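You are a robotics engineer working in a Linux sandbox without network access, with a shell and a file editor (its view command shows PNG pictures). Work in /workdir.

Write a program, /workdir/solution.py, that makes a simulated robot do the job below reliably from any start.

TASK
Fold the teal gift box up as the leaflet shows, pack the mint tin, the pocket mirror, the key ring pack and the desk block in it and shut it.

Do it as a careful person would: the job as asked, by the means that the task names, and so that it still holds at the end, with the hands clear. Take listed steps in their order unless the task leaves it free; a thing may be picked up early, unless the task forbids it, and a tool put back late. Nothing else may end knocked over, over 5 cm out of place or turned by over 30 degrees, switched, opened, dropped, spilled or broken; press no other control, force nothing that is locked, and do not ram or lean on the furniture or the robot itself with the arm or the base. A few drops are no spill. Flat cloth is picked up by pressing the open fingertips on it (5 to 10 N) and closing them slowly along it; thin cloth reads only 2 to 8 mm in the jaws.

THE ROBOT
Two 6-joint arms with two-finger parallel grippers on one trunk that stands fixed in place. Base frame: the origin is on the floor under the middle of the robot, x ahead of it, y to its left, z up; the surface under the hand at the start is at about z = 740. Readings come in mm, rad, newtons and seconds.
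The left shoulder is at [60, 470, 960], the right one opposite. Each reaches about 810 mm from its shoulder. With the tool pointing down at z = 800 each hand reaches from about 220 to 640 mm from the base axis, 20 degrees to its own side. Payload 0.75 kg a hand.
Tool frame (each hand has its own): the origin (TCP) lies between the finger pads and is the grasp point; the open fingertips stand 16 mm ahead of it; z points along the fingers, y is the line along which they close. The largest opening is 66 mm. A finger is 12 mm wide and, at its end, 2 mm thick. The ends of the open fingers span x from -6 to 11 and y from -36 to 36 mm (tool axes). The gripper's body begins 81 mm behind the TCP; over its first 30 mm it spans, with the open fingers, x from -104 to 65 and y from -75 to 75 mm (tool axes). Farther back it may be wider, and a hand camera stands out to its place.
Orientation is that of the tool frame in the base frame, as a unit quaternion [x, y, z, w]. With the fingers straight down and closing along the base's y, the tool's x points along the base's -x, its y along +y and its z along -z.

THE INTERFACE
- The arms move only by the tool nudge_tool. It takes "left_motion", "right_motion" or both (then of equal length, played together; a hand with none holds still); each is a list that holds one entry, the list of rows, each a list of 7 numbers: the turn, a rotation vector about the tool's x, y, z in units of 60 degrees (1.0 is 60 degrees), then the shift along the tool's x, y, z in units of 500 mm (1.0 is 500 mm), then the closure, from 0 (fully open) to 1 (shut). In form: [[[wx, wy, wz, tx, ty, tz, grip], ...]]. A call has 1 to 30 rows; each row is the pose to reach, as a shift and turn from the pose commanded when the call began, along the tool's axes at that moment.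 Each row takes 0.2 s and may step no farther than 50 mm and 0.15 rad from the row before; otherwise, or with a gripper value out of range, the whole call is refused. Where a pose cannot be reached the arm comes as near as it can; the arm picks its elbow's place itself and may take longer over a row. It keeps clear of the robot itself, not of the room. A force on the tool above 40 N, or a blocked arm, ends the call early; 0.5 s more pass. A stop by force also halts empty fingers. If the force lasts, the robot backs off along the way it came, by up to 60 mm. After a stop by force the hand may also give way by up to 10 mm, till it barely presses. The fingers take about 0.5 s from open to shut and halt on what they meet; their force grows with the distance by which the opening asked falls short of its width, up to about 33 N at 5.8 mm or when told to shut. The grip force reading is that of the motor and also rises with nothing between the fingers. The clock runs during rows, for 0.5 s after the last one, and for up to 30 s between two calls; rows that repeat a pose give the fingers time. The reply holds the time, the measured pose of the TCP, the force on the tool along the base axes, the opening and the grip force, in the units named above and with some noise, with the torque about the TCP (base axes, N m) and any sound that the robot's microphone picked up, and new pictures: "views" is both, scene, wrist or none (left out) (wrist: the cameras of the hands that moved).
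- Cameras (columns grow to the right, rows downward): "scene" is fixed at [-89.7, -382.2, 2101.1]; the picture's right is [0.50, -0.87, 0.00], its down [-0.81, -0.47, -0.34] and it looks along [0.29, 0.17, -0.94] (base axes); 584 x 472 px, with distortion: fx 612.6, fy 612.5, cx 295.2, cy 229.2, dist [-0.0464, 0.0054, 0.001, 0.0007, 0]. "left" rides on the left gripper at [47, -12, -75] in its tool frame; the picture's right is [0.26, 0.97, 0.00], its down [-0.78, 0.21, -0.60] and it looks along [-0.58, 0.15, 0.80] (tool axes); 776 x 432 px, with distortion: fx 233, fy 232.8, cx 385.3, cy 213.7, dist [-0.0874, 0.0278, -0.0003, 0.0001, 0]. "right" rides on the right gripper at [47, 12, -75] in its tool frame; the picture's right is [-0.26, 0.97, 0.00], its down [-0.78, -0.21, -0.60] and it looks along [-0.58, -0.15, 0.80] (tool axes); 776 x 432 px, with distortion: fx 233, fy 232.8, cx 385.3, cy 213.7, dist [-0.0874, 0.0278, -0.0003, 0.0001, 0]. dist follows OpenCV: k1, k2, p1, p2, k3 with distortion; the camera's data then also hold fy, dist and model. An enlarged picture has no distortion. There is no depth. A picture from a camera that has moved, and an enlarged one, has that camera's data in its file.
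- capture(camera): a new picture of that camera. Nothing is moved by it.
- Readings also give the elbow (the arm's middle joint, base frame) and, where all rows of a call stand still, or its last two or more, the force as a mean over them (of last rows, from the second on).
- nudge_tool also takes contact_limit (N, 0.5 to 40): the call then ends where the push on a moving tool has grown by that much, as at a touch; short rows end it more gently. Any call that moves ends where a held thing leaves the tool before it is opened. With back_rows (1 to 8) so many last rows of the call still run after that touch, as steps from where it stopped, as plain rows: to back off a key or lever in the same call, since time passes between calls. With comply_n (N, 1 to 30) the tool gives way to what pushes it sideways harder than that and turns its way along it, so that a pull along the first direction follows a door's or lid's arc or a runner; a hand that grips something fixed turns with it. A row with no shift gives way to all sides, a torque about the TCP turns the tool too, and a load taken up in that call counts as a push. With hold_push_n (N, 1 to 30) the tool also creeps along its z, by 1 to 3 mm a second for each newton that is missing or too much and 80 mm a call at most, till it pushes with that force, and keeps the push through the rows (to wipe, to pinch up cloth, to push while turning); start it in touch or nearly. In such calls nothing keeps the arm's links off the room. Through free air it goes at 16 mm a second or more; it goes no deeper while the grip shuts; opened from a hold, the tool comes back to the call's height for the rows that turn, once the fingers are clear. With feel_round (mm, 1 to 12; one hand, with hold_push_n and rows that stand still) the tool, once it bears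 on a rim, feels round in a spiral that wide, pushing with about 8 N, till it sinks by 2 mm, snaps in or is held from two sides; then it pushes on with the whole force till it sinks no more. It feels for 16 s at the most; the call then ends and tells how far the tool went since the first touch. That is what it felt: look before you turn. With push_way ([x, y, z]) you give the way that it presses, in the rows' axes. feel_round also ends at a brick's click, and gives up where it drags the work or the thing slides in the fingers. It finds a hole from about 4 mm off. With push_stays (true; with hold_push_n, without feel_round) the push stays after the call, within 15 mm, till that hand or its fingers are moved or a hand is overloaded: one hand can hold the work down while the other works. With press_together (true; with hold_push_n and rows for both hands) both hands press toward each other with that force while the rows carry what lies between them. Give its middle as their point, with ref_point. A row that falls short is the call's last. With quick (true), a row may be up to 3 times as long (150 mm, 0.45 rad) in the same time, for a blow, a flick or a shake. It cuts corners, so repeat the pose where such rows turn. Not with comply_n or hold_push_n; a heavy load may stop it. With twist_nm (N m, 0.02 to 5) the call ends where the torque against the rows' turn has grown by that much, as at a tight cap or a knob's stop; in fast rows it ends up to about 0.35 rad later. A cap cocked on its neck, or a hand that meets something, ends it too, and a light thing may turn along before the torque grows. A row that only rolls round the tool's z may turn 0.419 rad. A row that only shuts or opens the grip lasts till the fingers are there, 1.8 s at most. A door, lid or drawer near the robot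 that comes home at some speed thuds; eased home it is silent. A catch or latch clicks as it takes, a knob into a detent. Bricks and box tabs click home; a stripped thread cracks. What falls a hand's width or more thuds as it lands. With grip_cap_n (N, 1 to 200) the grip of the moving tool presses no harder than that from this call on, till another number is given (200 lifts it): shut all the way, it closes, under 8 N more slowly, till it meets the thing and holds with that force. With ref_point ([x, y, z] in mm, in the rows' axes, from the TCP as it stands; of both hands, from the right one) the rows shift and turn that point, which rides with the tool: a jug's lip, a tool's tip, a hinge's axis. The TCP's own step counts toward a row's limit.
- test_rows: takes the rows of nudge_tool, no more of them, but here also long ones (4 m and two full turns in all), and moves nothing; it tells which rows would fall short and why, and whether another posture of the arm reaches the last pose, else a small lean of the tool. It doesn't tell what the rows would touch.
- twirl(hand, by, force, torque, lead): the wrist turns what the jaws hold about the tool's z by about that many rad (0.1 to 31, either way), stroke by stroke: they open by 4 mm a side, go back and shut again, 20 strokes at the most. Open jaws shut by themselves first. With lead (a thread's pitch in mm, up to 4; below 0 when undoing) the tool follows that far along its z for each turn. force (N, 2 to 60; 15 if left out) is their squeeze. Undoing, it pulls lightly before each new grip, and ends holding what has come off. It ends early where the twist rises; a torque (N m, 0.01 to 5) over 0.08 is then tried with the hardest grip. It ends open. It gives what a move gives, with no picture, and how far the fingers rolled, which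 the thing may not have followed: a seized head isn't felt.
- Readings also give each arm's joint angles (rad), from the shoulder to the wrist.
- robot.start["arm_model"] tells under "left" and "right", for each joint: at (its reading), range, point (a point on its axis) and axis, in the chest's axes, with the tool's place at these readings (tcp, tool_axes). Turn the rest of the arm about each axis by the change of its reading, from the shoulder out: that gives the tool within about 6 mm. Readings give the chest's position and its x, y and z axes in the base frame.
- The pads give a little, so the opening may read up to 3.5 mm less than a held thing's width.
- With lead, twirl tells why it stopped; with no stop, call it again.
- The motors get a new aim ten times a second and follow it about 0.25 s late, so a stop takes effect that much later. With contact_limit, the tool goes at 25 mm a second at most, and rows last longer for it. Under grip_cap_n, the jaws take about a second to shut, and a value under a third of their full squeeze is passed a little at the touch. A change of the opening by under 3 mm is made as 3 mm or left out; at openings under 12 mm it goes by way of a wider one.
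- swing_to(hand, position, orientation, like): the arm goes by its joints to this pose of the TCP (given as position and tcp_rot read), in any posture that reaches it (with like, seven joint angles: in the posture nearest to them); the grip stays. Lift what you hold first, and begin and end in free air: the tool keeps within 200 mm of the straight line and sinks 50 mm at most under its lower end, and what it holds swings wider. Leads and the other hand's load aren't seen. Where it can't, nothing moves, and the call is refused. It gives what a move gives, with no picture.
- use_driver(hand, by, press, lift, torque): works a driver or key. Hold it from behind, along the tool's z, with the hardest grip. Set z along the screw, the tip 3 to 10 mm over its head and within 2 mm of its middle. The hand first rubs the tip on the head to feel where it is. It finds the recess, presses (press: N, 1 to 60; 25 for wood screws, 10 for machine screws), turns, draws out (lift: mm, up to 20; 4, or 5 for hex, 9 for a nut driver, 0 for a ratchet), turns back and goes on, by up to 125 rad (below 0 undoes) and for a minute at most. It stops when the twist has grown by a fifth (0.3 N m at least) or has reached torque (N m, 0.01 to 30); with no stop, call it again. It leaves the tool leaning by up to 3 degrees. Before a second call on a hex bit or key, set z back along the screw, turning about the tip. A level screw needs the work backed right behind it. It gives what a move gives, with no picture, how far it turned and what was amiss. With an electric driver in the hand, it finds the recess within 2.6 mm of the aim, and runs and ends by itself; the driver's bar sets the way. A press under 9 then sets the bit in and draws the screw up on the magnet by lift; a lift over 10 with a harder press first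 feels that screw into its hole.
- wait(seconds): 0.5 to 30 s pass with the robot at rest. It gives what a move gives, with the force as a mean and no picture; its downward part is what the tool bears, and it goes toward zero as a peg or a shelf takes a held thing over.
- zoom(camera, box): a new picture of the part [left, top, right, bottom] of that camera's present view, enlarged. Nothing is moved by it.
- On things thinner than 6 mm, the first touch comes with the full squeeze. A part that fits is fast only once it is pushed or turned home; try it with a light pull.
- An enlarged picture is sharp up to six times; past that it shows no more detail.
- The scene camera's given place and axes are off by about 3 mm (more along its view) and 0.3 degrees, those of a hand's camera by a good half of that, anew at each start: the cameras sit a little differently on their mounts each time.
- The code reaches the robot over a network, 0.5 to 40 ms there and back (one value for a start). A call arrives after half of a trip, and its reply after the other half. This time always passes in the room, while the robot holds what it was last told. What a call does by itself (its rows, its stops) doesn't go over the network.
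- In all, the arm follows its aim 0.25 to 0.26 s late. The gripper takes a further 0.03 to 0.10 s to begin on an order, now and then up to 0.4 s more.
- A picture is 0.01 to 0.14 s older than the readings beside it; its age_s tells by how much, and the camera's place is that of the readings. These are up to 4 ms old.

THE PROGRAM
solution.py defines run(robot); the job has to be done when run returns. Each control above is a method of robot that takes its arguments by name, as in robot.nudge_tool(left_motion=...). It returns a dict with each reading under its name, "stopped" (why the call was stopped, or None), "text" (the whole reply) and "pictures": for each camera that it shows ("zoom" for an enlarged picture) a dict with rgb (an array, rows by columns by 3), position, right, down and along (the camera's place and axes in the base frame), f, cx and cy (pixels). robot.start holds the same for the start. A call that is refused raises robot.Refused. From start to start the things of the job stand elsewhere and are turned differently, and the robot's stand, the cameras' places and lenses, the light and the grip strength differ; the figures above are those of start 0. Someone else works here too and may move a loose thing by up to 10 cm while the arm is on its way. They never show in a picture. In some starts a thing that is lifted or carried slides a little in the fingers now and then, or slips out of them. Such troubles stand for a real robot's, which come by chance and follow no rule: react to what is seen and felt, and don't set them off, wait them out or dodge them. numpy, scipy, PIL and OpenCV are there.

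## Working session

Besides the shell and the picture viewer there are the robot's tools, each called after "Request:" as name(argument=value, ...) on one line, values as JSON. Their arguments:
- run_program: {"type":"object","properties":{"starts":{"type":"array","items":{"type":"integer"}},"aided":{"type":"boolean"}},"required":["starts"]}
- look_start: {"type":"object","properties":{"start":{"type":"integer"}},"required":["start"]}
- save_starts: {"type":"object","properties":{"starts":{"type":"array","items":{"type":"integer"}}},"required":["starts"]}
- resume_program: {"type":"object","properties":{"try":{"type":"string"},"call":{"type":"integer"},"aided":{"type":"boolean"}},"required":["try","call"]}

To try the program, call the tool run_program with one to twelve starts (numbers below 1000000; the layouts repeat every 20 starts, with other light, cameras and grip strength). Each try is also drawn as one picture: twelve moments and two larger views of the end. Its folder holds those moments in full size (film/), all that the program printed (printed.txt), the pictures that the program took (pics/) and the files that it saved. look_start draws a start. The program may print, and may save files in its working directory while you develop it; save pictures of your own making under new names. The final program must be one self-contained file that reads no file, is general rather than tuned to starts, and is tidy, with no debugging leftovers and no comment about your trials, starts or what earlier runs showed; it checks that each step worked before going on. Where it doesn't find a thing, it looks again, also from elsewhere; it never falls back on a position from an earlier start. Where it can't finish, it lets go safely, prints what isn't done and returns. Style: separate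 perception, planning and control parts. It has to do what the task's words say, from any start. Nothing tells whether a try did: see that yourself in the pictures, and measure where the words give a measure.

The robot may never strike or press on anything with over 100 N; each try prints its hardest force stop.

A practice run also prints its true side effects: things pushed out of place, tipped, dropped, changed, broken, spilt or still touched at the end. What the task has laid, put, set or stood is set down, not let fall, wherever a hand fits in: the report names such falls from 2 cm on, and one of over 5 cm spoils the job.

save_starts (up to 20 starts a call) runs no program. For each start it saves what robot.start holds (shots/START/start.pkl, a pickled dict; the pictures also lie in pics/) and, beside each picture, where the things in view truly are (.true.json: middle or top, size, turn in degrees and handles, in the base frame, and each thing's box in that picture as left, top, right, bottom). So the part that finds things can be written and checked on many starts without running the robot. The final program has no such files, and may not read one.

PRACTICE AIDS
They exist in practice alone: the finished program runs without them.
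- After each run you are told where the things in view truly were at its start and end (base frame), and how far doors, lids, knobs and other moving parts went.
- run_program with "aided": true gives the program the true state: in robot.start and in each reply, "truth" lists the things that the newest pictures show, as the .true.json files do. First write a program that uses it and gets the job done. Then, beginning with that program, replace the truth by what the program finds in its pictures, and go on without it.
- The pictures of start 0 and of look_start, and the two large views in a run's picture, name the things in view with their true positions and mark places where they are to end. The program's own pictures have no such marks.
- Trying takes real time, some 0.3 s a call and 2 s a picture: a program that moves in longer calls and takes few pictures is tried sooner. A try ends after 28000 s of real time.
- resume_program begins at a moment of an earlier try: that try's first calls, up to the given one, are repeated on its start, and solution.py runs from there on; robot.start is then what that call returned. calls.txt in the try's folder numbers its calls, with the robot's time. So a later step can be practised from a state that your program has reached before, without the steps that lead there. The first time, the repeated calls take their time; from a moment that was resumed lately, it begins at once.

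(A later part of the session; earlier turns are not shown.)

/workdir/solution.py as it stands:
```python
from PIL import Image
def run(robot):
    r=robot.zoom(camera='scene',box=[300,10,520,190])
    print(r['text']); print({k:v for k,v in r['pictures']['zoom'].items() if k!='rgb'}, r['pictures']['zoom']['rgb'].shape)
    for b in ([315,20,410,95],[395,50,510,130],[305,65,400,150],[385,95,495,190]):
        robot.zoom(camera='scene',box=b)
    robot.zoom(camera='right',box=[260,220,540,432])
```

View /workdir/pics/m.png

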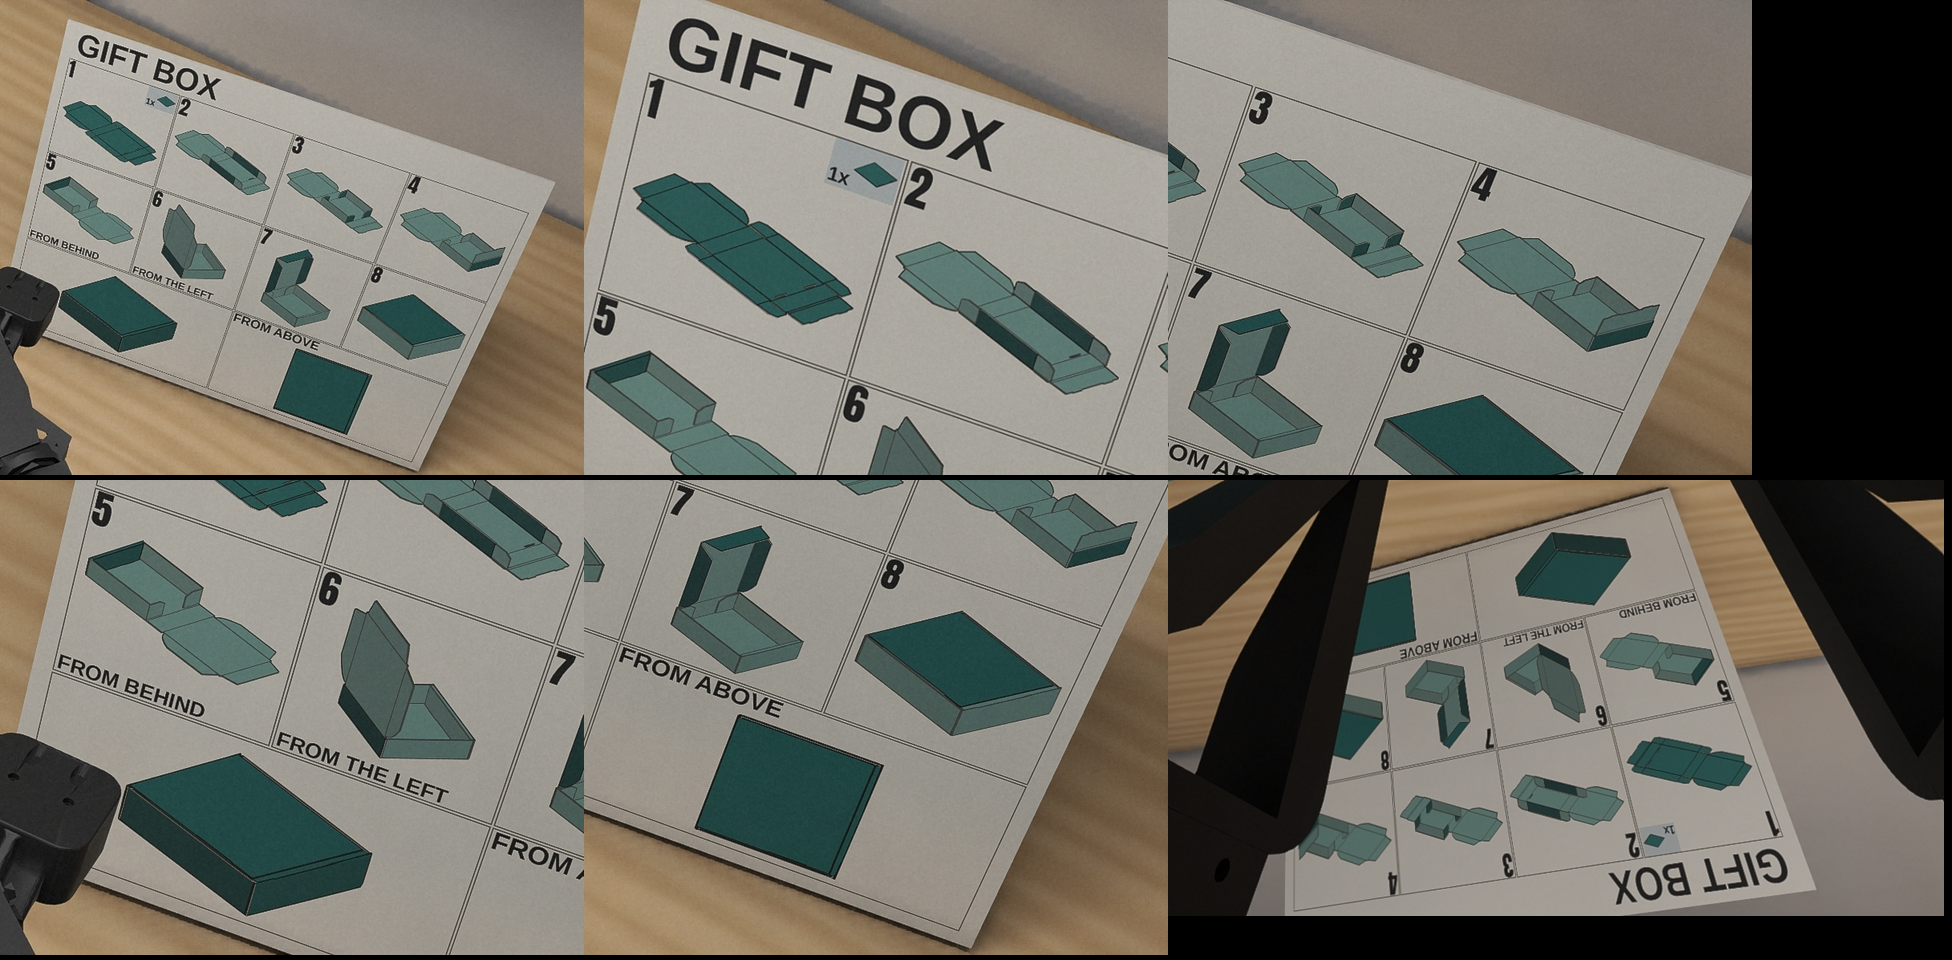

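```bash
mkdir -p /workdir/dev; cd /workdir; cat > dev/lib0.py <<'E'
import math, pickle, time
import numpy as np, cv2
from scipy.spatial.transform import Rotation as Rot, Slerp
np.set_printoptions(precision=2, suppress=True, linewidth=160)
def pose(p, R):
    T=np.eye(4); T[:3,:3]=R; T[:3,3]=p; return T
def rv(v): return Rot.from_rotvec(v).as_matrix()
def Rz(d): return rv([0,0,math.radians(d)])
def Ry(d): return rv([0,math.radians(d),0])
def Rx(d): return rv([math.radians(d),0,0])
DOWN=np.diag([-1.,1,-1])
inv=np.linalg.inv
class Bot:
    def __init__(s, robot, cmd=None):
        s.r=robot; s.last=robot.start; s.log=[]
        s.cmd={h:s.meas(h) for h in ('left','right')}
        s.grip={h:1-s.last[h+'_grip_width']/66 for h in ('left','right')}
        s.grip={h:(0 if g<0.02 else 1 if g>0.95 else g) for h,g in s.grip.items()}
    def meas(s,h): return pose(s.last[h+'_position'],Rot.from_quat(s.last[h+'_tcp_rot']).as_matrix())
    def note(s,r):
        s.last={**s.last,**r}
        s.log.append({**{k:v for k,v in r.items() if k not in('text',)},'cmd':{h:T.copy() for h,T in s.cmd.items()}})
        return r
    def dense(s,h,way,step,turn):
        out=[];A=s.cmd[h];g=s.grip[h]
        for w in way:
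            B,g2=w if isinstance(w,tuple) else (w,g)
            d=Rot.from_matrix(A[:3,:3].T@B[:3,:3]).as_rotvec()
            n=max(1,math.ceil(np.linalg.norm(B[:3,3]-A[:3,3])/step-1e-6),math.ceil(np.linalg.norm(d)/turn-1e-6))
            for i in range(1,n+1):
                out.append((pose(A[:3,3]+(B[:3,3]-A[:3,3])*i/n,A[:3,:3]@rv(d*i/n)),g+(g2-g)*i/n))
            A,g=B,g2
        return out
    def go(s,left=None,right=None,step=40,turn=0.14,**kw):
        P={h:s.dense(h,w if isinstance(w,list) else [w],step,turn) for h,w in (('left',left),('right',right)) if w is not None}
        n=max(len(p) for p in P.values())
        for p in P.values(): p+= [p[-1]]*(n-len(p))
        views=kw.pop('views',None)
        for i in range(0,n,30):
            a={}
            for h,p in P.items():
                rows=[]
                for T,g in p[i:i+30]:
                    D=inv(s.cmd[h])@T
                    rows.append([*map(float,Rot.from_matrix(D[:3,:3]).as_rotvec()/(math.pi/3)),*map(float,D[:3,3]/500),float(min(1,max(0,g)))])
                a[h+'_motion']=[rows]
            if views and i+30>=n: a['views']=views
            r=s.r.nudge_tool(**a,**kw)
            for h,p in P.items(): s.cmd[h],s.grip[h]=p[i:i+30][-1]
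            s.note(r)
            if r['stopped']:
                print('STOP',r['stopped'])
                break
        return r
    def swing(s,h,T,**kw):
        r=s.r.swing_to(hand=h,position=list(map(float,T[:3,3])),orientation=list(map(float,Rot.from_matrix(T[:3,:3]).as_quat())),**kw)
        s.cmd[h]=T.copy(); return s.note(r)
    def show(s,h,tag=''):
        M=s.meas(h);C=s.cmd[h]
        print(tag,h,'t',s.last['time_s'],'pos',M[:3,3],'err',M[:3,3]-C[:3,3],'rot',np.degrees(Rot.from_matrix(M[:3,:3]@C[:3,:3].T).as_rotvec()),'F',s.last[h+'_force'],'w',s.last[h+'_grip_width'],s.last[h+'_gripper_force'])
    def cap(s,c): return s.note(s.r.capture(camera=c))['pictures'][c]
    def zoom(s,c,box): return s.note(s.r.zoom(camera=c,box=[int(round(v)) for v in box]))['pictures']['zoom']
    def save(s): pickle.dump(s.log,open('log.pkl','wb'))
def project(pic,P):
    P=np.atleast_2d(P)-pic['position']
    z=P@pic['along'];x=P@pic['right']/z;y=P@pic['down']/z
    if 'dist' in pic:
        k1,k2,p1,p2,k3=pic['dist'];r2=x*x+y*y;k=1+k1*r2+k2*r2*r2+k3*r2**3
        x,y=x*k+2*p1*x*y+p2*(r2+2*x*x),y*k+p1*(r2+2*y*y)+2*p2*x*y
    return np.stack([pic['cx']+pic['f']*x,pic['cy']+pic.get('fy',pic['f'])*y],-1)
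def zoom_at(b,P,half,cam='scene'):
    pic=b.r.start['pictures'][cam] if cam=='scene' and 'scene' in b.r.start.get('pictures',{}) else b.cap(cam)
    u=project(pic,P)[0];h,w=pic['rgb'].shape[:2]
    hw=half*pic['f']/np.linalg.norm(np.array(P)-pic['position']);hh=hw*h/w
    x=min(max(u[0],hw),w-hw);y=min(max(u[1],hh),h-hh)
    return b.zoom(cam,[x-hw,y-hh,x+hw,y+hh])
E
cat > dev/mk.sh <<'E'
#!/bin/bash
cd /workdir; cat "$@" > solution.py
E
chmod +x dev/mk.sh
cat > dev/e1.py <<'E'
def run(robot):
    b=Bot(robot)
    t0=time.time()
    b.swing('right',pose([250,-700,1100],DOWN)); b.show('right'); print(b.last['text'] if 'text' in b.last else '')
    b.swing('left',pose([330,350,1000],DOWN)); b.show('left')
    print('real',time.time()-t0)
    b.cap('scene')
    B=pose([406,-191,743],Rz(162))
    for y in (-150,0,150,300):
        for x in (-80,80):
            zoom_at(b,(B@[x,y,0,1])[:3],130)
    print('real',time.time()-t0)
    b.save()
E
dev/mk.sh dev/lib0.py dev/e1.py
```

```text
(no output)
```

Request:
run_program(starts=[10], aided=true)

```text
start 10: the program ran to its end; ended at 4 s after 11 calls; force stops 0; side effects: none; picture: runs/004_start10/film.png
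truly, at the start (base frame, mm): teal gift box middle [406.0, -191.0, 741.0], turned 162.0 degrees; mint tin middle [429.0, 176.0, 752.0], turned -10.0 degrees; teal gift box inside top [405.0, -192.0, 743.0], turned 162.0 degrees; pocket mirror middle [531.0, 258.0, 752.0], turned 7.0 degrees; key ring pack middle [451.0, 276.0, 752.0], turned -16.0 degrees; desk block middle [507.0, 157.0, 752.0], turned -17.0 degrees; teal gift box right side middle [290.0, -153.0, 741.0], turned to 0.0 degrees (shut 90.0, open 0.0); teal gift box right front ear middle [329.0, -32.0, 741.0], turned to -0.0 degrees (shut 90.0, open 0.0); teal gift box front wall middle [445.0, -70.0, 741.0], turned to -0.0 degrees (shut 90.0, open 0.0); teal gift box wall top middle [454.0, -43.0, 741.0], turned to -0.0 degrees (shut 90.0, open 0.0); order tray middle [480.0, 217.0, 744.0], turned -13.0 degrees; teal gift box inner wall middle [462.0, -17.0, 741.0], turned to 0.0 degrees (shut 90.0, open 0.0); teal gift box right back ear middle [251.0, -273.0, 741.0], turned to 0.0 degrees (shut 90.0, open 0.0); teal gift box back wall middle [366.0, -311.0, 741.0], turned to -0.0 degrees (shut 90.0, open 0.0); white printed t-shirt middle [536.0, 465.0, 764.0], its own corners (two of the hem, then the upper outer ends) [[529.0, 495.0, 741.0], [517.0, 473.0, 741.0], [560.0, 416.0, 741.0], [456.0, 481.0, 747.0]], the middle of its top edge [597.0, 466.0, 750.0], 23% lying open; teal gift box left side middle [521.0, -228.0, 741.0], turned to 0.0 degrees (shut 90.0, open 0.0)
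truly, at the end (base frame, mm): teal gift box middle [406.0, -191.0, 741.0], turned 162.0 degrees; mint tin middle [429.0, 176.0, 752.0], turned -10.0 degrees; teal gift box inside top [405.0, -192.0, 743.0], turned 162.0 degrees; pocket mirror middle [531.0, 258.0, 752.0], turned 7.0 degrees; key ring pack middle [451.0, 276.0, 752.0], turned -16.0 degrees; desk block middle [507.0, 157.0, 752.0], turned -17.0 degrees; order tray middle [480.0, 217.0, 744.0], turned -13.0 degrees; white printed t-shirt middle [536.0, 465.0, 764.0], its own corners (two of the hem, then the upper outer ends) [[529.0, 495.0, 741.0], [517.0, 473.0, 741.0], [560.0, 416.0, 741.0], [456.0, 481.0, 747.0]], the middle of its top edge [597.0, 466.0, 750.0], 23% lying open; teal gift box lid flap middle [293.0, -538.0, 741.0], turned to 0.0 degrees (shut 90.0, open 0.0)
truly, parts that move: teal gift box right side turns from 90 (shut) to 0 (open) degrees: 0 at the start, 0 to 0 on the way, 0 at the end; teal gift box right front ear turns from 90 (shut) to 0 (open) degrees: -0 at the start, -0 to -0 on the way, -0 at the end; teal gift box front wall turns from 90 (shut) to 0 (open) degrees: -0 at the start, -0 to -0 on the way, -0 at the end; teal gift box wall top turns from 90 (shut) to 0 (open) degrees: -0 at the start, -0 to -0 on the way, -0 at the end; teal gift box inner wall turns from 90 (shut) to 0 (open) degrees: 0 at the start, 0 to 0 on the way, 0 at the end; teal gift box right back ear turns from 90 (shut) to 0 (open) degrees: 0 at the start, 0 to 0 on the way, 0 at the end; teal gift box back wall turns from 90 (shut) to 0 (open) degrees: -0 at the start, -0 to -0 on the way, -0 at the end; teal gift box left side turns from 90 (shut) to 0 (open) degrees: 0 at the start,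 0 to 0 on the way, 0 at the end
 right t 2.8 pos [ 252.8 -701.  1094. ] err [ 2.8 -1.  -6. ] rot [0.69 0.69 0.11] F [2.9, -2.0, 2.1] w 66.0 0.0
time_s: 2.8
left_position: [372.6, 289.8, 1029.5]
left_tcp_rot: [0.002, 1.0, 0.004, -0.007]
left_force: [0.8, 0.9, -1.2]
left_moment: [-0.03, -0.05, 0.01]
left_grip_width: 66.0
left_gripper_force: 0.0
left_joint angles: [0.524, 0.021, 0.0, 1.648, 0.0, 1.491, 0.52]
left_elbow: [117.0, 436.9, 1258.9]
right_position: [252.8, -701.0, 1094.0]
right_tcp_rot: [-0.001, 1.0, 0.006, -0.006]
right_force: [2.9, -2.0, 2.1]
right_moment: [-0.04, -0.02, -0.05]
right_grip_width: 66.0
right_gripper_force: 0.0
right_joint angles: [-0.873, -0.178, 0.0, 1.656, -0.002, 1.681, -0.876]
right_elbow: [63.0, -473.9, 1266.2]
chest position: [-0.0, -0.1, 960.0]
chest axes: [[1.0, -0.0001, 0.0], [0.0001, 1.0, 0.0], [0.0, 0.0, 1.0]]
 left t 3.9 pos [329.3 348.5 995.1] err [-0.7 -1.5 -4.9] rot [ 0.46  1.03 -0.23] F [3.4, -1.7, 0.8] w 66.0 0.0
real 4.7179107666015625
real 8.873110294342041
```

```bash
cd /workdir; ls runs/004_start10 runs/004_start10/pics; cat > dev/mont.py <<'E'
import sys
from PIL import Image, ImageDraw
def mont(fs,cols,out='/workdir/pics/m.png',scale=1):
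    ims=[Image.open(f).convert('RGB') for f in fs]
    ims=[i.resize((int(i.width*scale),int(i.height*scale))) for i in ims]
    w=max(i.width for i in ims);h=max(i.height for i in ims)
    W=Image.new('RGB',(w*cols,h*((len(ims)+cols-1)//cols)))
    for k,i in enumerate(ims):
        ImageDraw.Draw(i).text((3,3),fs[k].split('/')[-1],fill=(255,255,0))
        W.paste(i,(w*(k%cols),h*(k//cols)))
    W.save(out)
if __name__=='__main__':
    mont(sys.argv[3:],int(sys.argv[1]),scale=float(sys.argv[2]))
E
python3 - <<'E'
import pickle,numpy as np,cv2,sys
sys.path.insert(0,'/workdir/dev')
from lib0 import *
L=pickle.load(open('/workdir/runs/004_start10/log.pkl','rb'))
B=pose([406,-191,743],Rz(162))
s=2.5
xs=np.arange(-200,200,1/s);ys=np.arange(-250,430,1/s)
Y,X=np.meshgrid(ys,xs)
P=(B@np.stack([X.ravel(),Y.ravel(),0*X.ravel(),1+0*X.ravel()]))[:3].T
out=np.zeros(X.shape+(3,),np.uint8)
for l in L:
    for c,p in l.get('pictures',{}).items():
        u=project(p,P).astype(np.float32).reshape(X.shape+(2,))
        im=cv2.remap(p['rgb'],u,None,cv2.INTER_CUBIC);m=cv2.remap(np.ones(p['rgb'].shape[:2],np.uint8),u,None,cv2.INTER_NEAREST)
        m=cv2.erode(m,np.ones((7,7)))
        out[m>0]=im[m>0]
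cv2.imwrite('/workdir/pics/m.png',out[:,:,::-1])
print(L[-1].get('truth'))
E
```

```text
runs/004_start10:
calls.txt
film
film.png
log.pkl
pics
printed.txt
solution.py

runs/004_start10/pics:
000_left.json
000_left.png
000_right.json
000_right.png
000_scene.json
000_scene.png
003_scene.json
003_scene.png
004_zoom.json
004_zoom.png
005_zoom.json
005_zoom.png
006_zoom.json
006_zoom.png
007_zoom.json
007_zoom.png
008_zoom.json
008_zoom.png
009_zoom.json
009_zoom.png
010_zoom.json
010_zoom.png
011_zoom.json
011_zoom.png
[{'name': 'teal gift box', 'centre': [406.0, -191.0, 741.0], 'size': [193.0, 203.0, 3.0], 'yaw': 162.0, 'tilt': 0, 'foot_top_z': [740.0, 743.0]}, {'name': 'mint tin', 'centre': [429.0, 176.0, 752.0], 'size': [44.0, 59.0, 17.0], 'yaw': -10.0, 'tilt': 0, 'foot_top_z': [744.0, 761.0]}, {'name': 'teal gift box inside', 'top': [405.0, -192.0, 743.0], 'size': [166.0, 166.0], 'yaw': 162.0}, {'name': 'pocket mirror', 'centre': [531.0, 258.0, 752.0], 'size': [56.0, 56.0, 16.0], 'yaw': 7.0, 'tilt': 0, 'foot_top_z': [744.0, 760.0]}, {'name': 'key ring pack', 'centre': [451.0, 276.0, 752.0], 'size': [42.0, 70.0, 17.0], 'yaw': -16.0, 'tilt': 0, 'foot_top_z': [744.0, 761.0]}, {'name': 'desk block', 'centre': [507.0, 157.0, 752.0], 'size': [46.0, 46.0, 17.0], 'yaw': -17.0, 'tilt': 0, 'foot_top_z': [744.0, 761.0]}, {'name': 'order tray', 'centre': [480.0, 217.0, 744.0], 'size': [170.0, 220.0, 8.0], 'yaw': -13.0, 'tilt': 0, 'foot_top_z': [740.0, 748.0]}, {'name': 'white printed t-shirt', 'centre': [536.0, 465.0, 764.0], 'corners': [[445.0, 556.0, 752.0], [515.0, 361.0, 751.0], [631.0, 397.0, 742.0], [543.0, 587.0, 767.0]], 'top_z': 808.0, 'own_corners': [[529.0, 495.0, 741.0], [517.0, 473.0, 741.0], [560.0, 416.0, 741.0], [456.0, 481.0, 747.0]], 'lies_open': 0.23, 'neck': [597.0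, 466.0, 750.0]}, {'name': 'teal gift box lid flap', 'centre': [293.0, -538.0, 741.0], 'handles': [[289.0, -551.0, 741.0]], 'moves': 'turns', 'axis': [-0.95, 0.31, 0.0], 'pivot': [299.0, -518.0, 741.0], 'now': 0.0, 'shut_open': [90.0, 0.0]}]
```

View /workdir/pics/m.png

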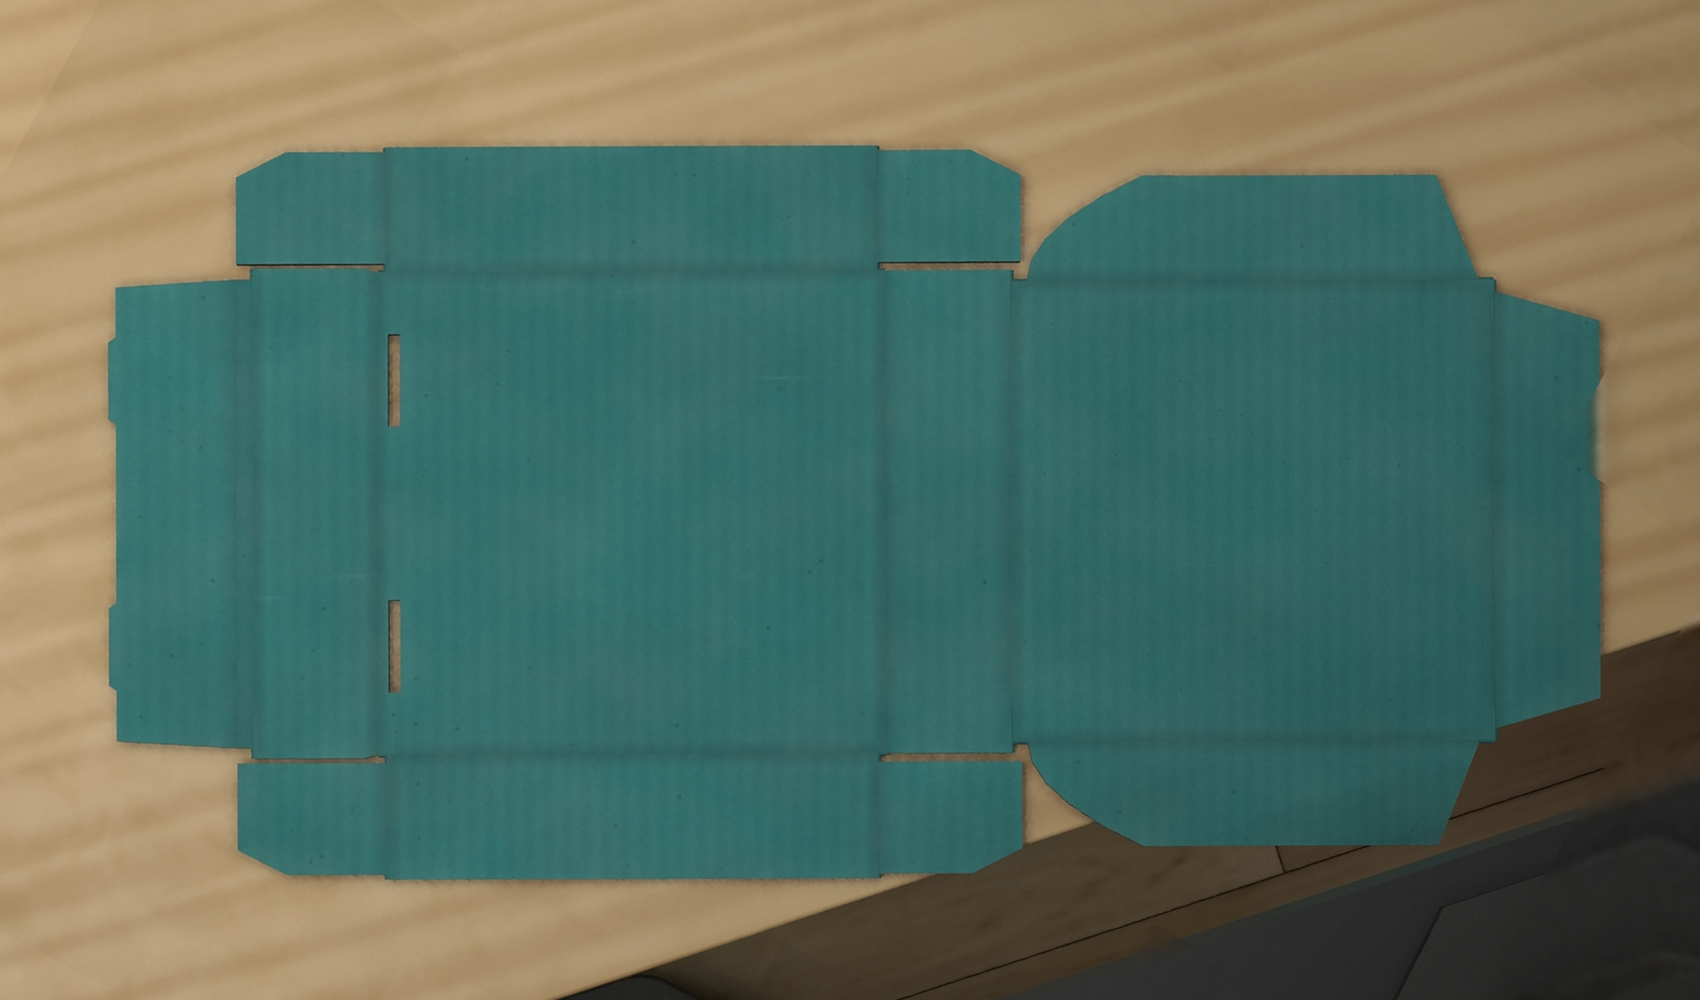

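View /workdir/runs/004_start10/film.png

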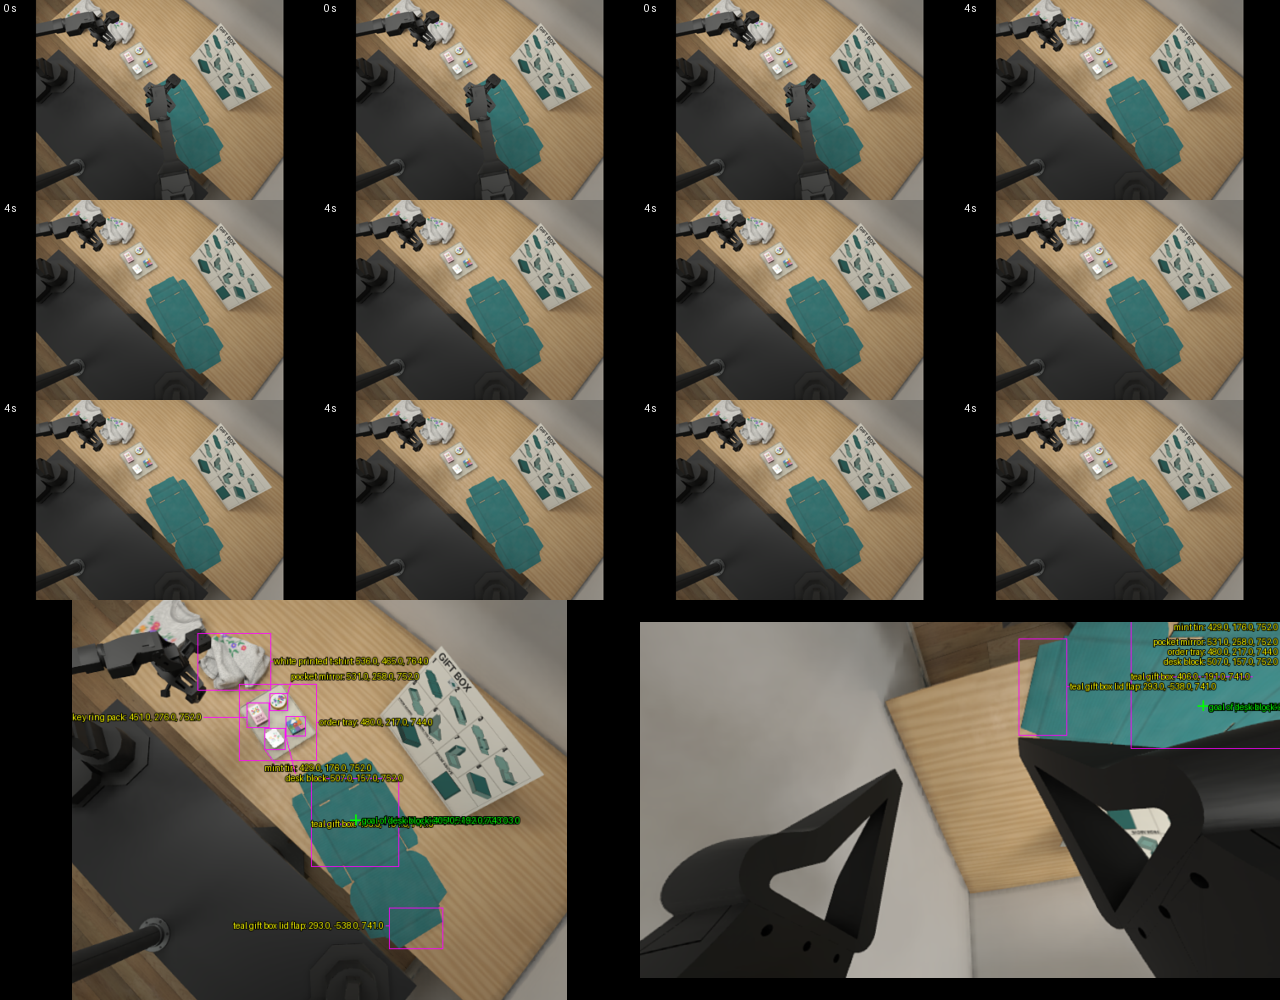

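```bash
cd /workdir; cat > dev/e2.py <<'E'
def run(robot):
    b=Bot(robot)
    cam=robot.start['pictures']['scene']
    b.swing('left',pose([200,700,1000],DOWN))
    p=np.array([380,60,1100.])
    v=cam['position']-p;v/=np.linalg.norm(v)
    z=np.array([0.5,0.85,0]);z-=v*(z@v);z/=np.linalg.norm(z)
    for k,x in enumerate((v,np.cross(v,z),-v)):
        R=np.stack([x,np.cross(z,x),z],1)
        try: b.swing('right',pose(p,R))
        except robot.Refused as e: print(e); continue
        b.show('right')
        for g in ((0,1) if k!=1 else (1,)):
            b.go(right=[(b.cmd['right'],g)]*4)
            zoom_at(b,p-z*20,65)
        zoom_at(b,p-z*120,190)
    b.save()
E
dev/mk.sh dev/lib0.py dev/e2.py
```

```text
(no output)
```

Request:
run_program(starts=[14])

```text
start 14: the program ran to its end; ended at 17 s after 17 calls; force stops 0; side effects: none; picture: runs/005_start14/film.png
truly, at the start (base frame, mm): teal gift box middle [384.0, -36.0, 741.0], turned -177.0 degrees; mint tin middle [348.0, 310.0, 752.0], turned -87.0 degrees; teal gift box inside top [384.0, -37.0, 743.0], turned -177.0 degrees; pocket mirror middle [452.0, 230.0, 752.0], turned -70.0 degrees; key ring pack middle [450.0, 312.0, 752.0], turned -93.0 degrees; desk block middle [348.0, 230.0, 752.0], turned -94.0 degrees; teal gift box right side middle [263.0, -41.0, 741.0], turned to 0.0 degrees (shut 90.0, open 0.0); teal gift box right front ear middle [257.0, 86.0, 741.0], turned to -0.0 degrees (shut 90.0, open 0.0); teal gift box front wall middle [379.0, 91.0, 741.0], turned to -0.0 degrees (shut 90.0, open 0.0); teal gift box right back ear middle [269.0, -167.0, 741.0], turned to 0.0 degrees (shut 90.0, open 0.0); order tray middle [400.0, 270.0, 744.0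], turned -90.0 degrees; teal gift box wall top middle [377.0, 119.0, 741.0], turned to -0.0 degrees (shut 90.0, open 0.0); white printed t-shirt middle [486.0, 566.0, 764.0], its own corners (two of the hem, then the upper outer ends) [[479.0, 595.0, 741.0], [467.0, 573.0, 741.0], [509.0, 516.0, 741.0], [405.0, 582.0, 747.0]], the middle of its top edge [547.0, 566.0, 750.0], 23% lying open; teal gift box back wall middle [390.0, -162.0, 741.0], turned to -0.0 degrees (shut 90.0, open 0.0); teal gift box inner wall middle [376.0, 147.0, 741.0], turned to 0.0 degrees (shut 90.0, open 0.0); teal gift box left side middle [506.0, -30.0, 741.0], turned to 0.0 degrees (shut 90.0, open 0.0)
truly, at the end (base frame, mm): teal gift box middle [384.0, -36.0, 741.0], turned -177.0 degrees; mint tin middle [348.0, 310.0, 752.0], turned -87.0 degrees; teal gift box inside top [384.0, -37.0, 743.0], turned -177.0 degrees; pocket mirror middle [452.0, 230.0, 752.0], turned -70.0 degrees; key ring pack middle [450.0, 312.0, 752.0], turned -93.0 degrees; desk block middle [348.0, 230.0, 752.0], turned -94.0 degrees; teal gift box front wall middle [379.0, 91.0, 741.0], turned to -0.0 degrees (shut 90.0, open 0.0); teal gift box wall top middle [377.0, 119.0, 741.0], turned to -0.0 degrees (shut 90.0, open 0.0); teal gift box inner wall middle [376.0, 147.0, 741.0], turned to 0.0 degrees (shut 90.0, open 0.0); teal gift box right front ear middle [257.0, 86.0, 741.0], turned to -0.0 degrees (shut 90.0, open 0.0); teal gift box left front ear middle [500.0, 97.0, 741.0], turned to -0.0 degrees (shut 90.0, open 0.0); teal gift box right side middle [263.0, -41.0, 741.0], turned to 0.0 degrees (shut 90.0, open 0.0); teal gift box left side middle [506.0, -30.0, 741.0], turned to 0.0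 degrees (shut 90.0, open 0.0); white printed t-shirt middle [486.0, 566.0, 764.0], its own corners (two of the hem, then the upper outer ends) [[479.0, 595.0, 741.0], [467.0, 573.0, 741.0], [509.0, 516.0, 741.0], [405.0, 582.0, 747.0]], the middle of its top edge [547.0, 566.0, 750.0], 23% lying open; order tray middle [400.0, 270.0, 744.0], turned -90.0 degrees; teal gift box back wall middle [390.0, -162.0, 741.0], turned to -0.0 degrees (shut 90.0, open 0.0)
truly, parts that move: teal gift box right side turns from 90 (shut) to 0 (open) degrees: 0 at the start, 0 to 0 on the way, 0 at the end; teal gift box right front ear turns from 90 (shut) to 0 (open) degrees: -0 at the start, -0 to -0 on the way, -0 at the end; teal gift box front wall turns from 90 (shut) to 0 (open) degrees: -0 at the start, -0 to -0 on the way, -0 at the end; teal gift box right back ear turns from 90 (shut) to 0 (open) degrees: 0 at the start, 0 to 0 on the way, 0 at the end; teal gift box wall top turns from 90 (shut) to 0 (open) degrees: -0 at the start, -0 to -0 on the way, -0 at the end; teal gift box back wall turns from 90 (shut) to 0 (open) degrees: -0 at the start, -0 to -0 on the way, -0 at the end; teal gift box inner wall turns from 90 (shut) to 0 (open) degrees: 0 at the start, 0 to 0 on the way, 0 at the end; teal gift box left side turns from 90 (shut) to 0 (open) degrees: 0 at the start, 0 to 0 on the way, 0 at the end
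 right t 5.0 pos [ 379.4   65.1 1077.9] err [ -0.6   5.1 -22.1] rot [-1.7   0.98  0.33] F [2.1, 4.7, -2.1] w 65.9 0.0
 right t 10.0 pos [ 379.5   64.  1077.5] err [ -0.5   4.  -22.5] rot [-1.43  1.39  0.12] F [2.1, 3.0, -1.2] w 0.0 21.2
 right t 13.3 pos [ 379.8   63.  1076.6] err [ -0.2   3.  -23.4] rot [-2.    1.34  0.16] F [2.1, 2.3, -1.3] w 0.0 20.6
```

```bash
cd /workdir; python3 dev/mont.py 3 1 runs/005_start14/pics/*zoom.png
```

```text
(no output)
```

View /workdir/pics/m.png

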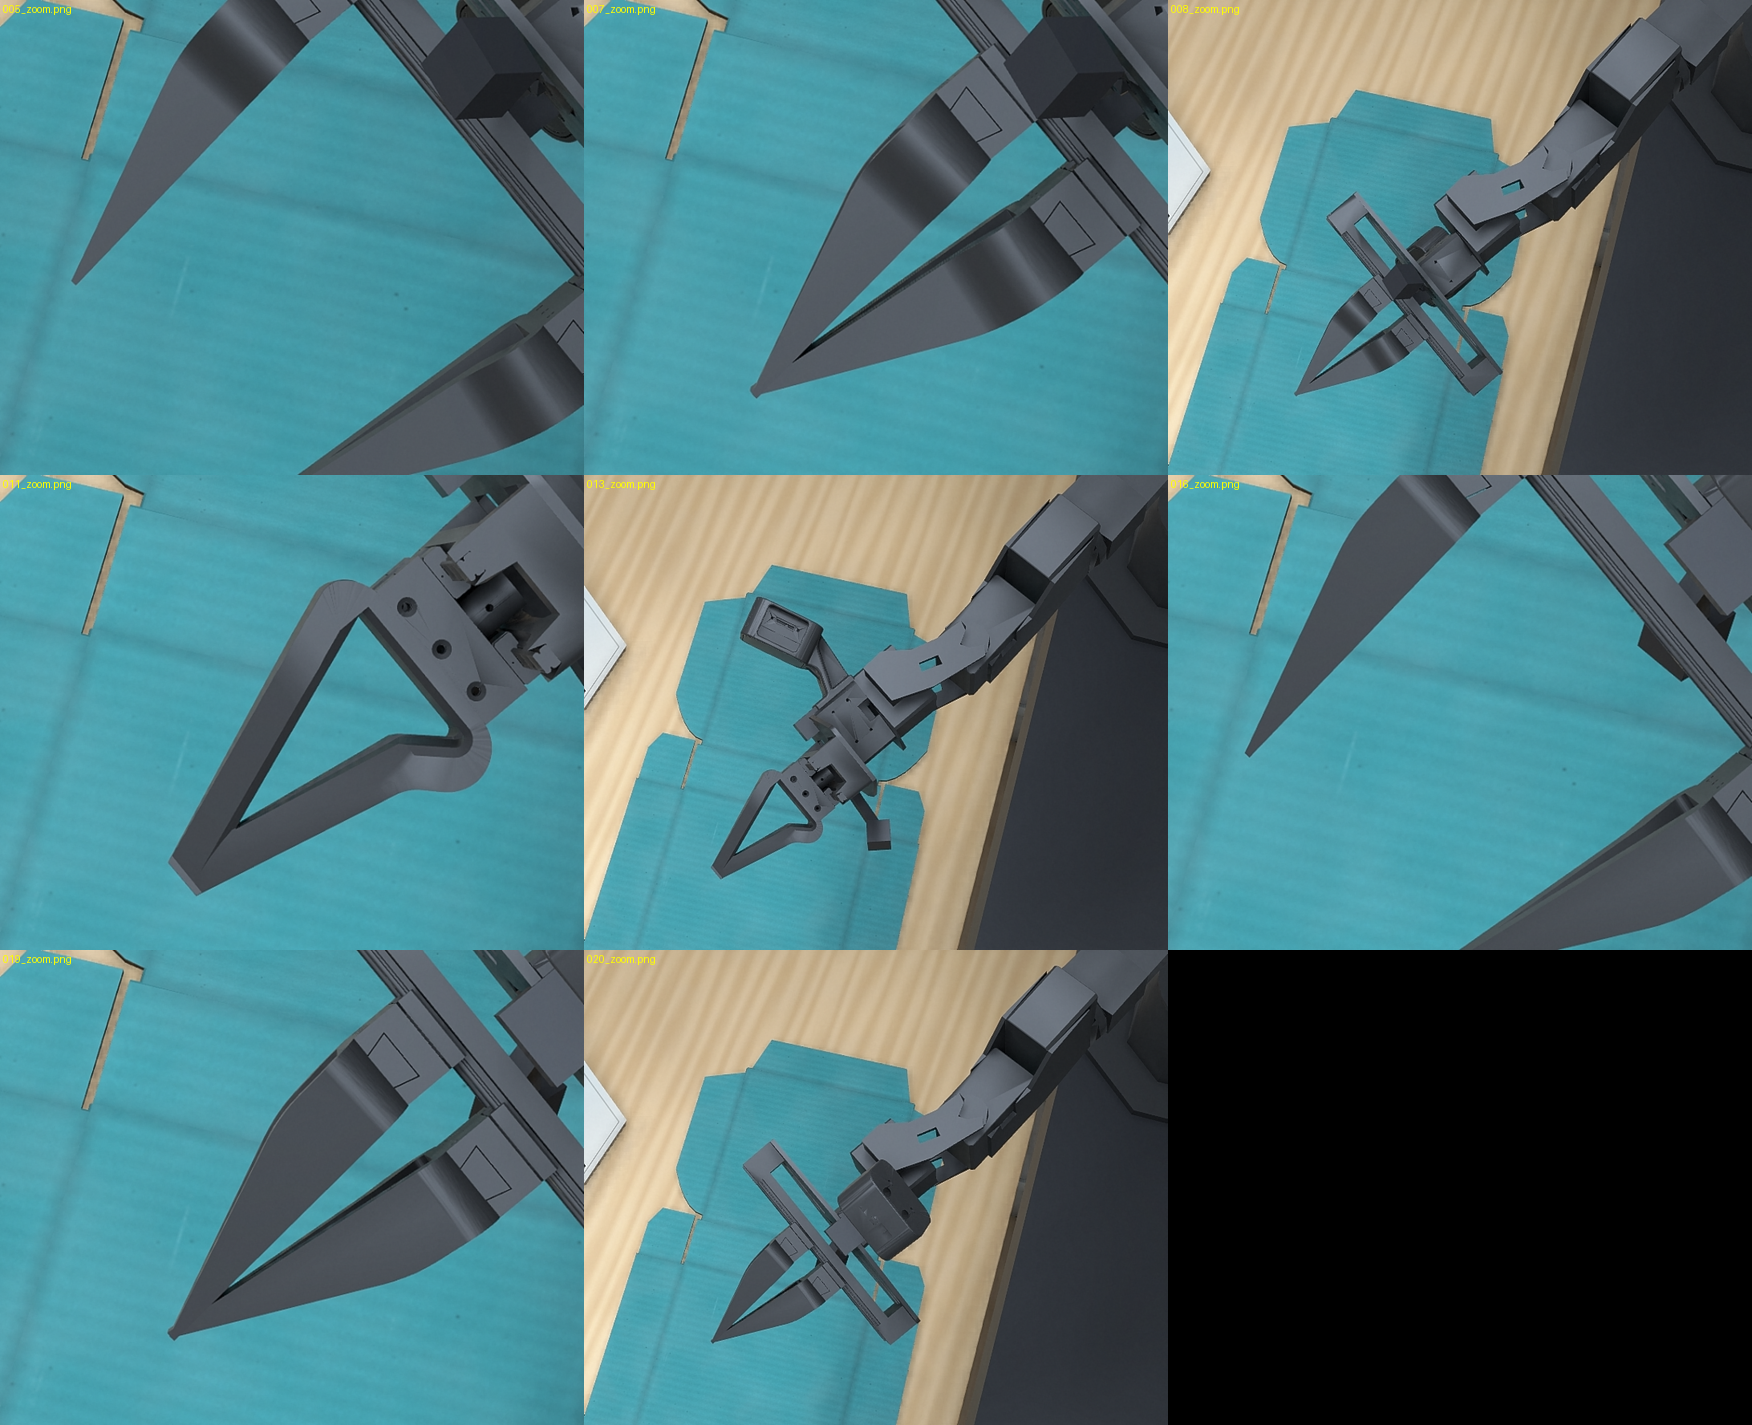

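```bash
cd /workdir
cat >> dev/lib0.py <<'E'
class Kin:
    J=[0,1,3,4,5,6]
    def __init__(s,m,chest=(0,0,960)):
        s.at=np.array(m['at'])[s.J];s.rng=np.array(m['range'])[s.J]
        s.p=np.array(m['point'])[s.J]+chest;s.a=np.array(m['axis'])[s.J];s.a/=np.linalg.norm(s.a,axis=1)[:,None]
        s.T0=pose(np.array(m['tcp'])+chest,Rot.from_matrix(np.array(m['tool_axes']).T).as_matrix())
    def fk(s,q,full=False):
        T=np.eye(4);P=[];A=[]
        for p,a,d in zip(s.p,s.a,q-s.at):
            P.append(T[:3,:3]@p+T[:3,3]);A.append(T[:3,:3]@a)
            R=cv2.Rodrigues(a*d)[0];T=T@pose(p-R@p,R)
        T=T@s.T0
        return (T,np.array(P),np.array(A)) if full else T
    def jac(s,q):
        T,P,A=s.fk(q,True)
        return T,np.vstack([np.cross(A,T[:3,3]-P).T,A.T])
    def ik(s,G,q=None,n=60):
        q=s.at.copy() if q is None else q.copy()
        W=np.array([1,1,1,200,200,200.])
        for _ in range(n):
            T,J=s.jac(q)
            e=np.r_[G[:3,3]-T[:3,3],cv2.Rodrigues(G[:3,:3]@T[:3,:3].T)[0].ravel()]*W
            if np.linalg.norm(e)<0.05: break
            J=J*W[:,None];d=np.linalg.solve(J.T@J+100*np.eye(6),J.T@e)
            q=np.clip(q+d*min(1,0.4/np.abs(d).max()),*s.rng.T)
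        return q,np.linalg.norm(e)
def frame(z,x=None,y=None):
    z=np.array(z,float);z/=np.linalg.norm(z)
    if x is None: x=np.cross(y,z)
    x=np.array(x,float);x-=z*(x@z);x/=np.linalg.norm(x)
    return np.stack([x,np.cross(z,x),z],1)
def tip(p,R,off=(2.5,0,16)): return pose(np.array(p,float)-R@off,R)
def angles(b):
    return {t['name'].replace('teal gift box ',''):t['now'] for t in b.last.get('truth',[]) if 'now' in t}
def boxtruth(b):
    return [(t['centre'],t['yaw'],t['tilt']) for t in b.last.get('truth',[]) if t['name']=='teal gift box']
def settle(b,h,G,n=2,**kw):
    b.go(**{h:G},**kw)
    for _ in range(n):
        M=b.meas(h);C=b.cmd[h]
        b.go(**{h:pose(C[:3,3]+G[:3,3]-M[:3,3],G[:3,:3]@M[:3,:3].T@C[:3,:3])})
def shift(T,d): 
    T=T.copy();T[:3,3]+=d;return T
E
cat > dev/e3.py <<'E'
def run(robot):
    b=Bot(robot)
    B=pose([384,-36,740],Rz(-177));RB=B[:3,:3]
    W=lambda x,y,z:(B@[x,y,z,1])[:3]
    RL=frame([0.15,-0.55,-1],x=[-1,0,0])
    RR=frame([0.45,0.25,-1],y=[1,0,0],)
    RR=frame([0.45,0.25,-1],x=[0,-1,0])
    b.go(left=(tip(W(-20,-50,80),RL),1),right=(tip(W(170,30,80),RR),1))
    settle(b,'left',tip(W(-20,-50,20),RL));b.show('left')
    settle(b,'right',tip(W(165,30,20),RR),views='both');b.show('right')
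    for h in ('left','right'):
        for i in range(10):
            b.go(**{h:shift(b.cmd[h],[0,0,-4])});b.show(h,'down')
    b.cap('right');b.cap('left')
    zoom_at(b,W(146,30,0),70)
    b.save()
E
dev/mk.sh dev/lib0.py dev/e3.py
```

```text
(no output)
```

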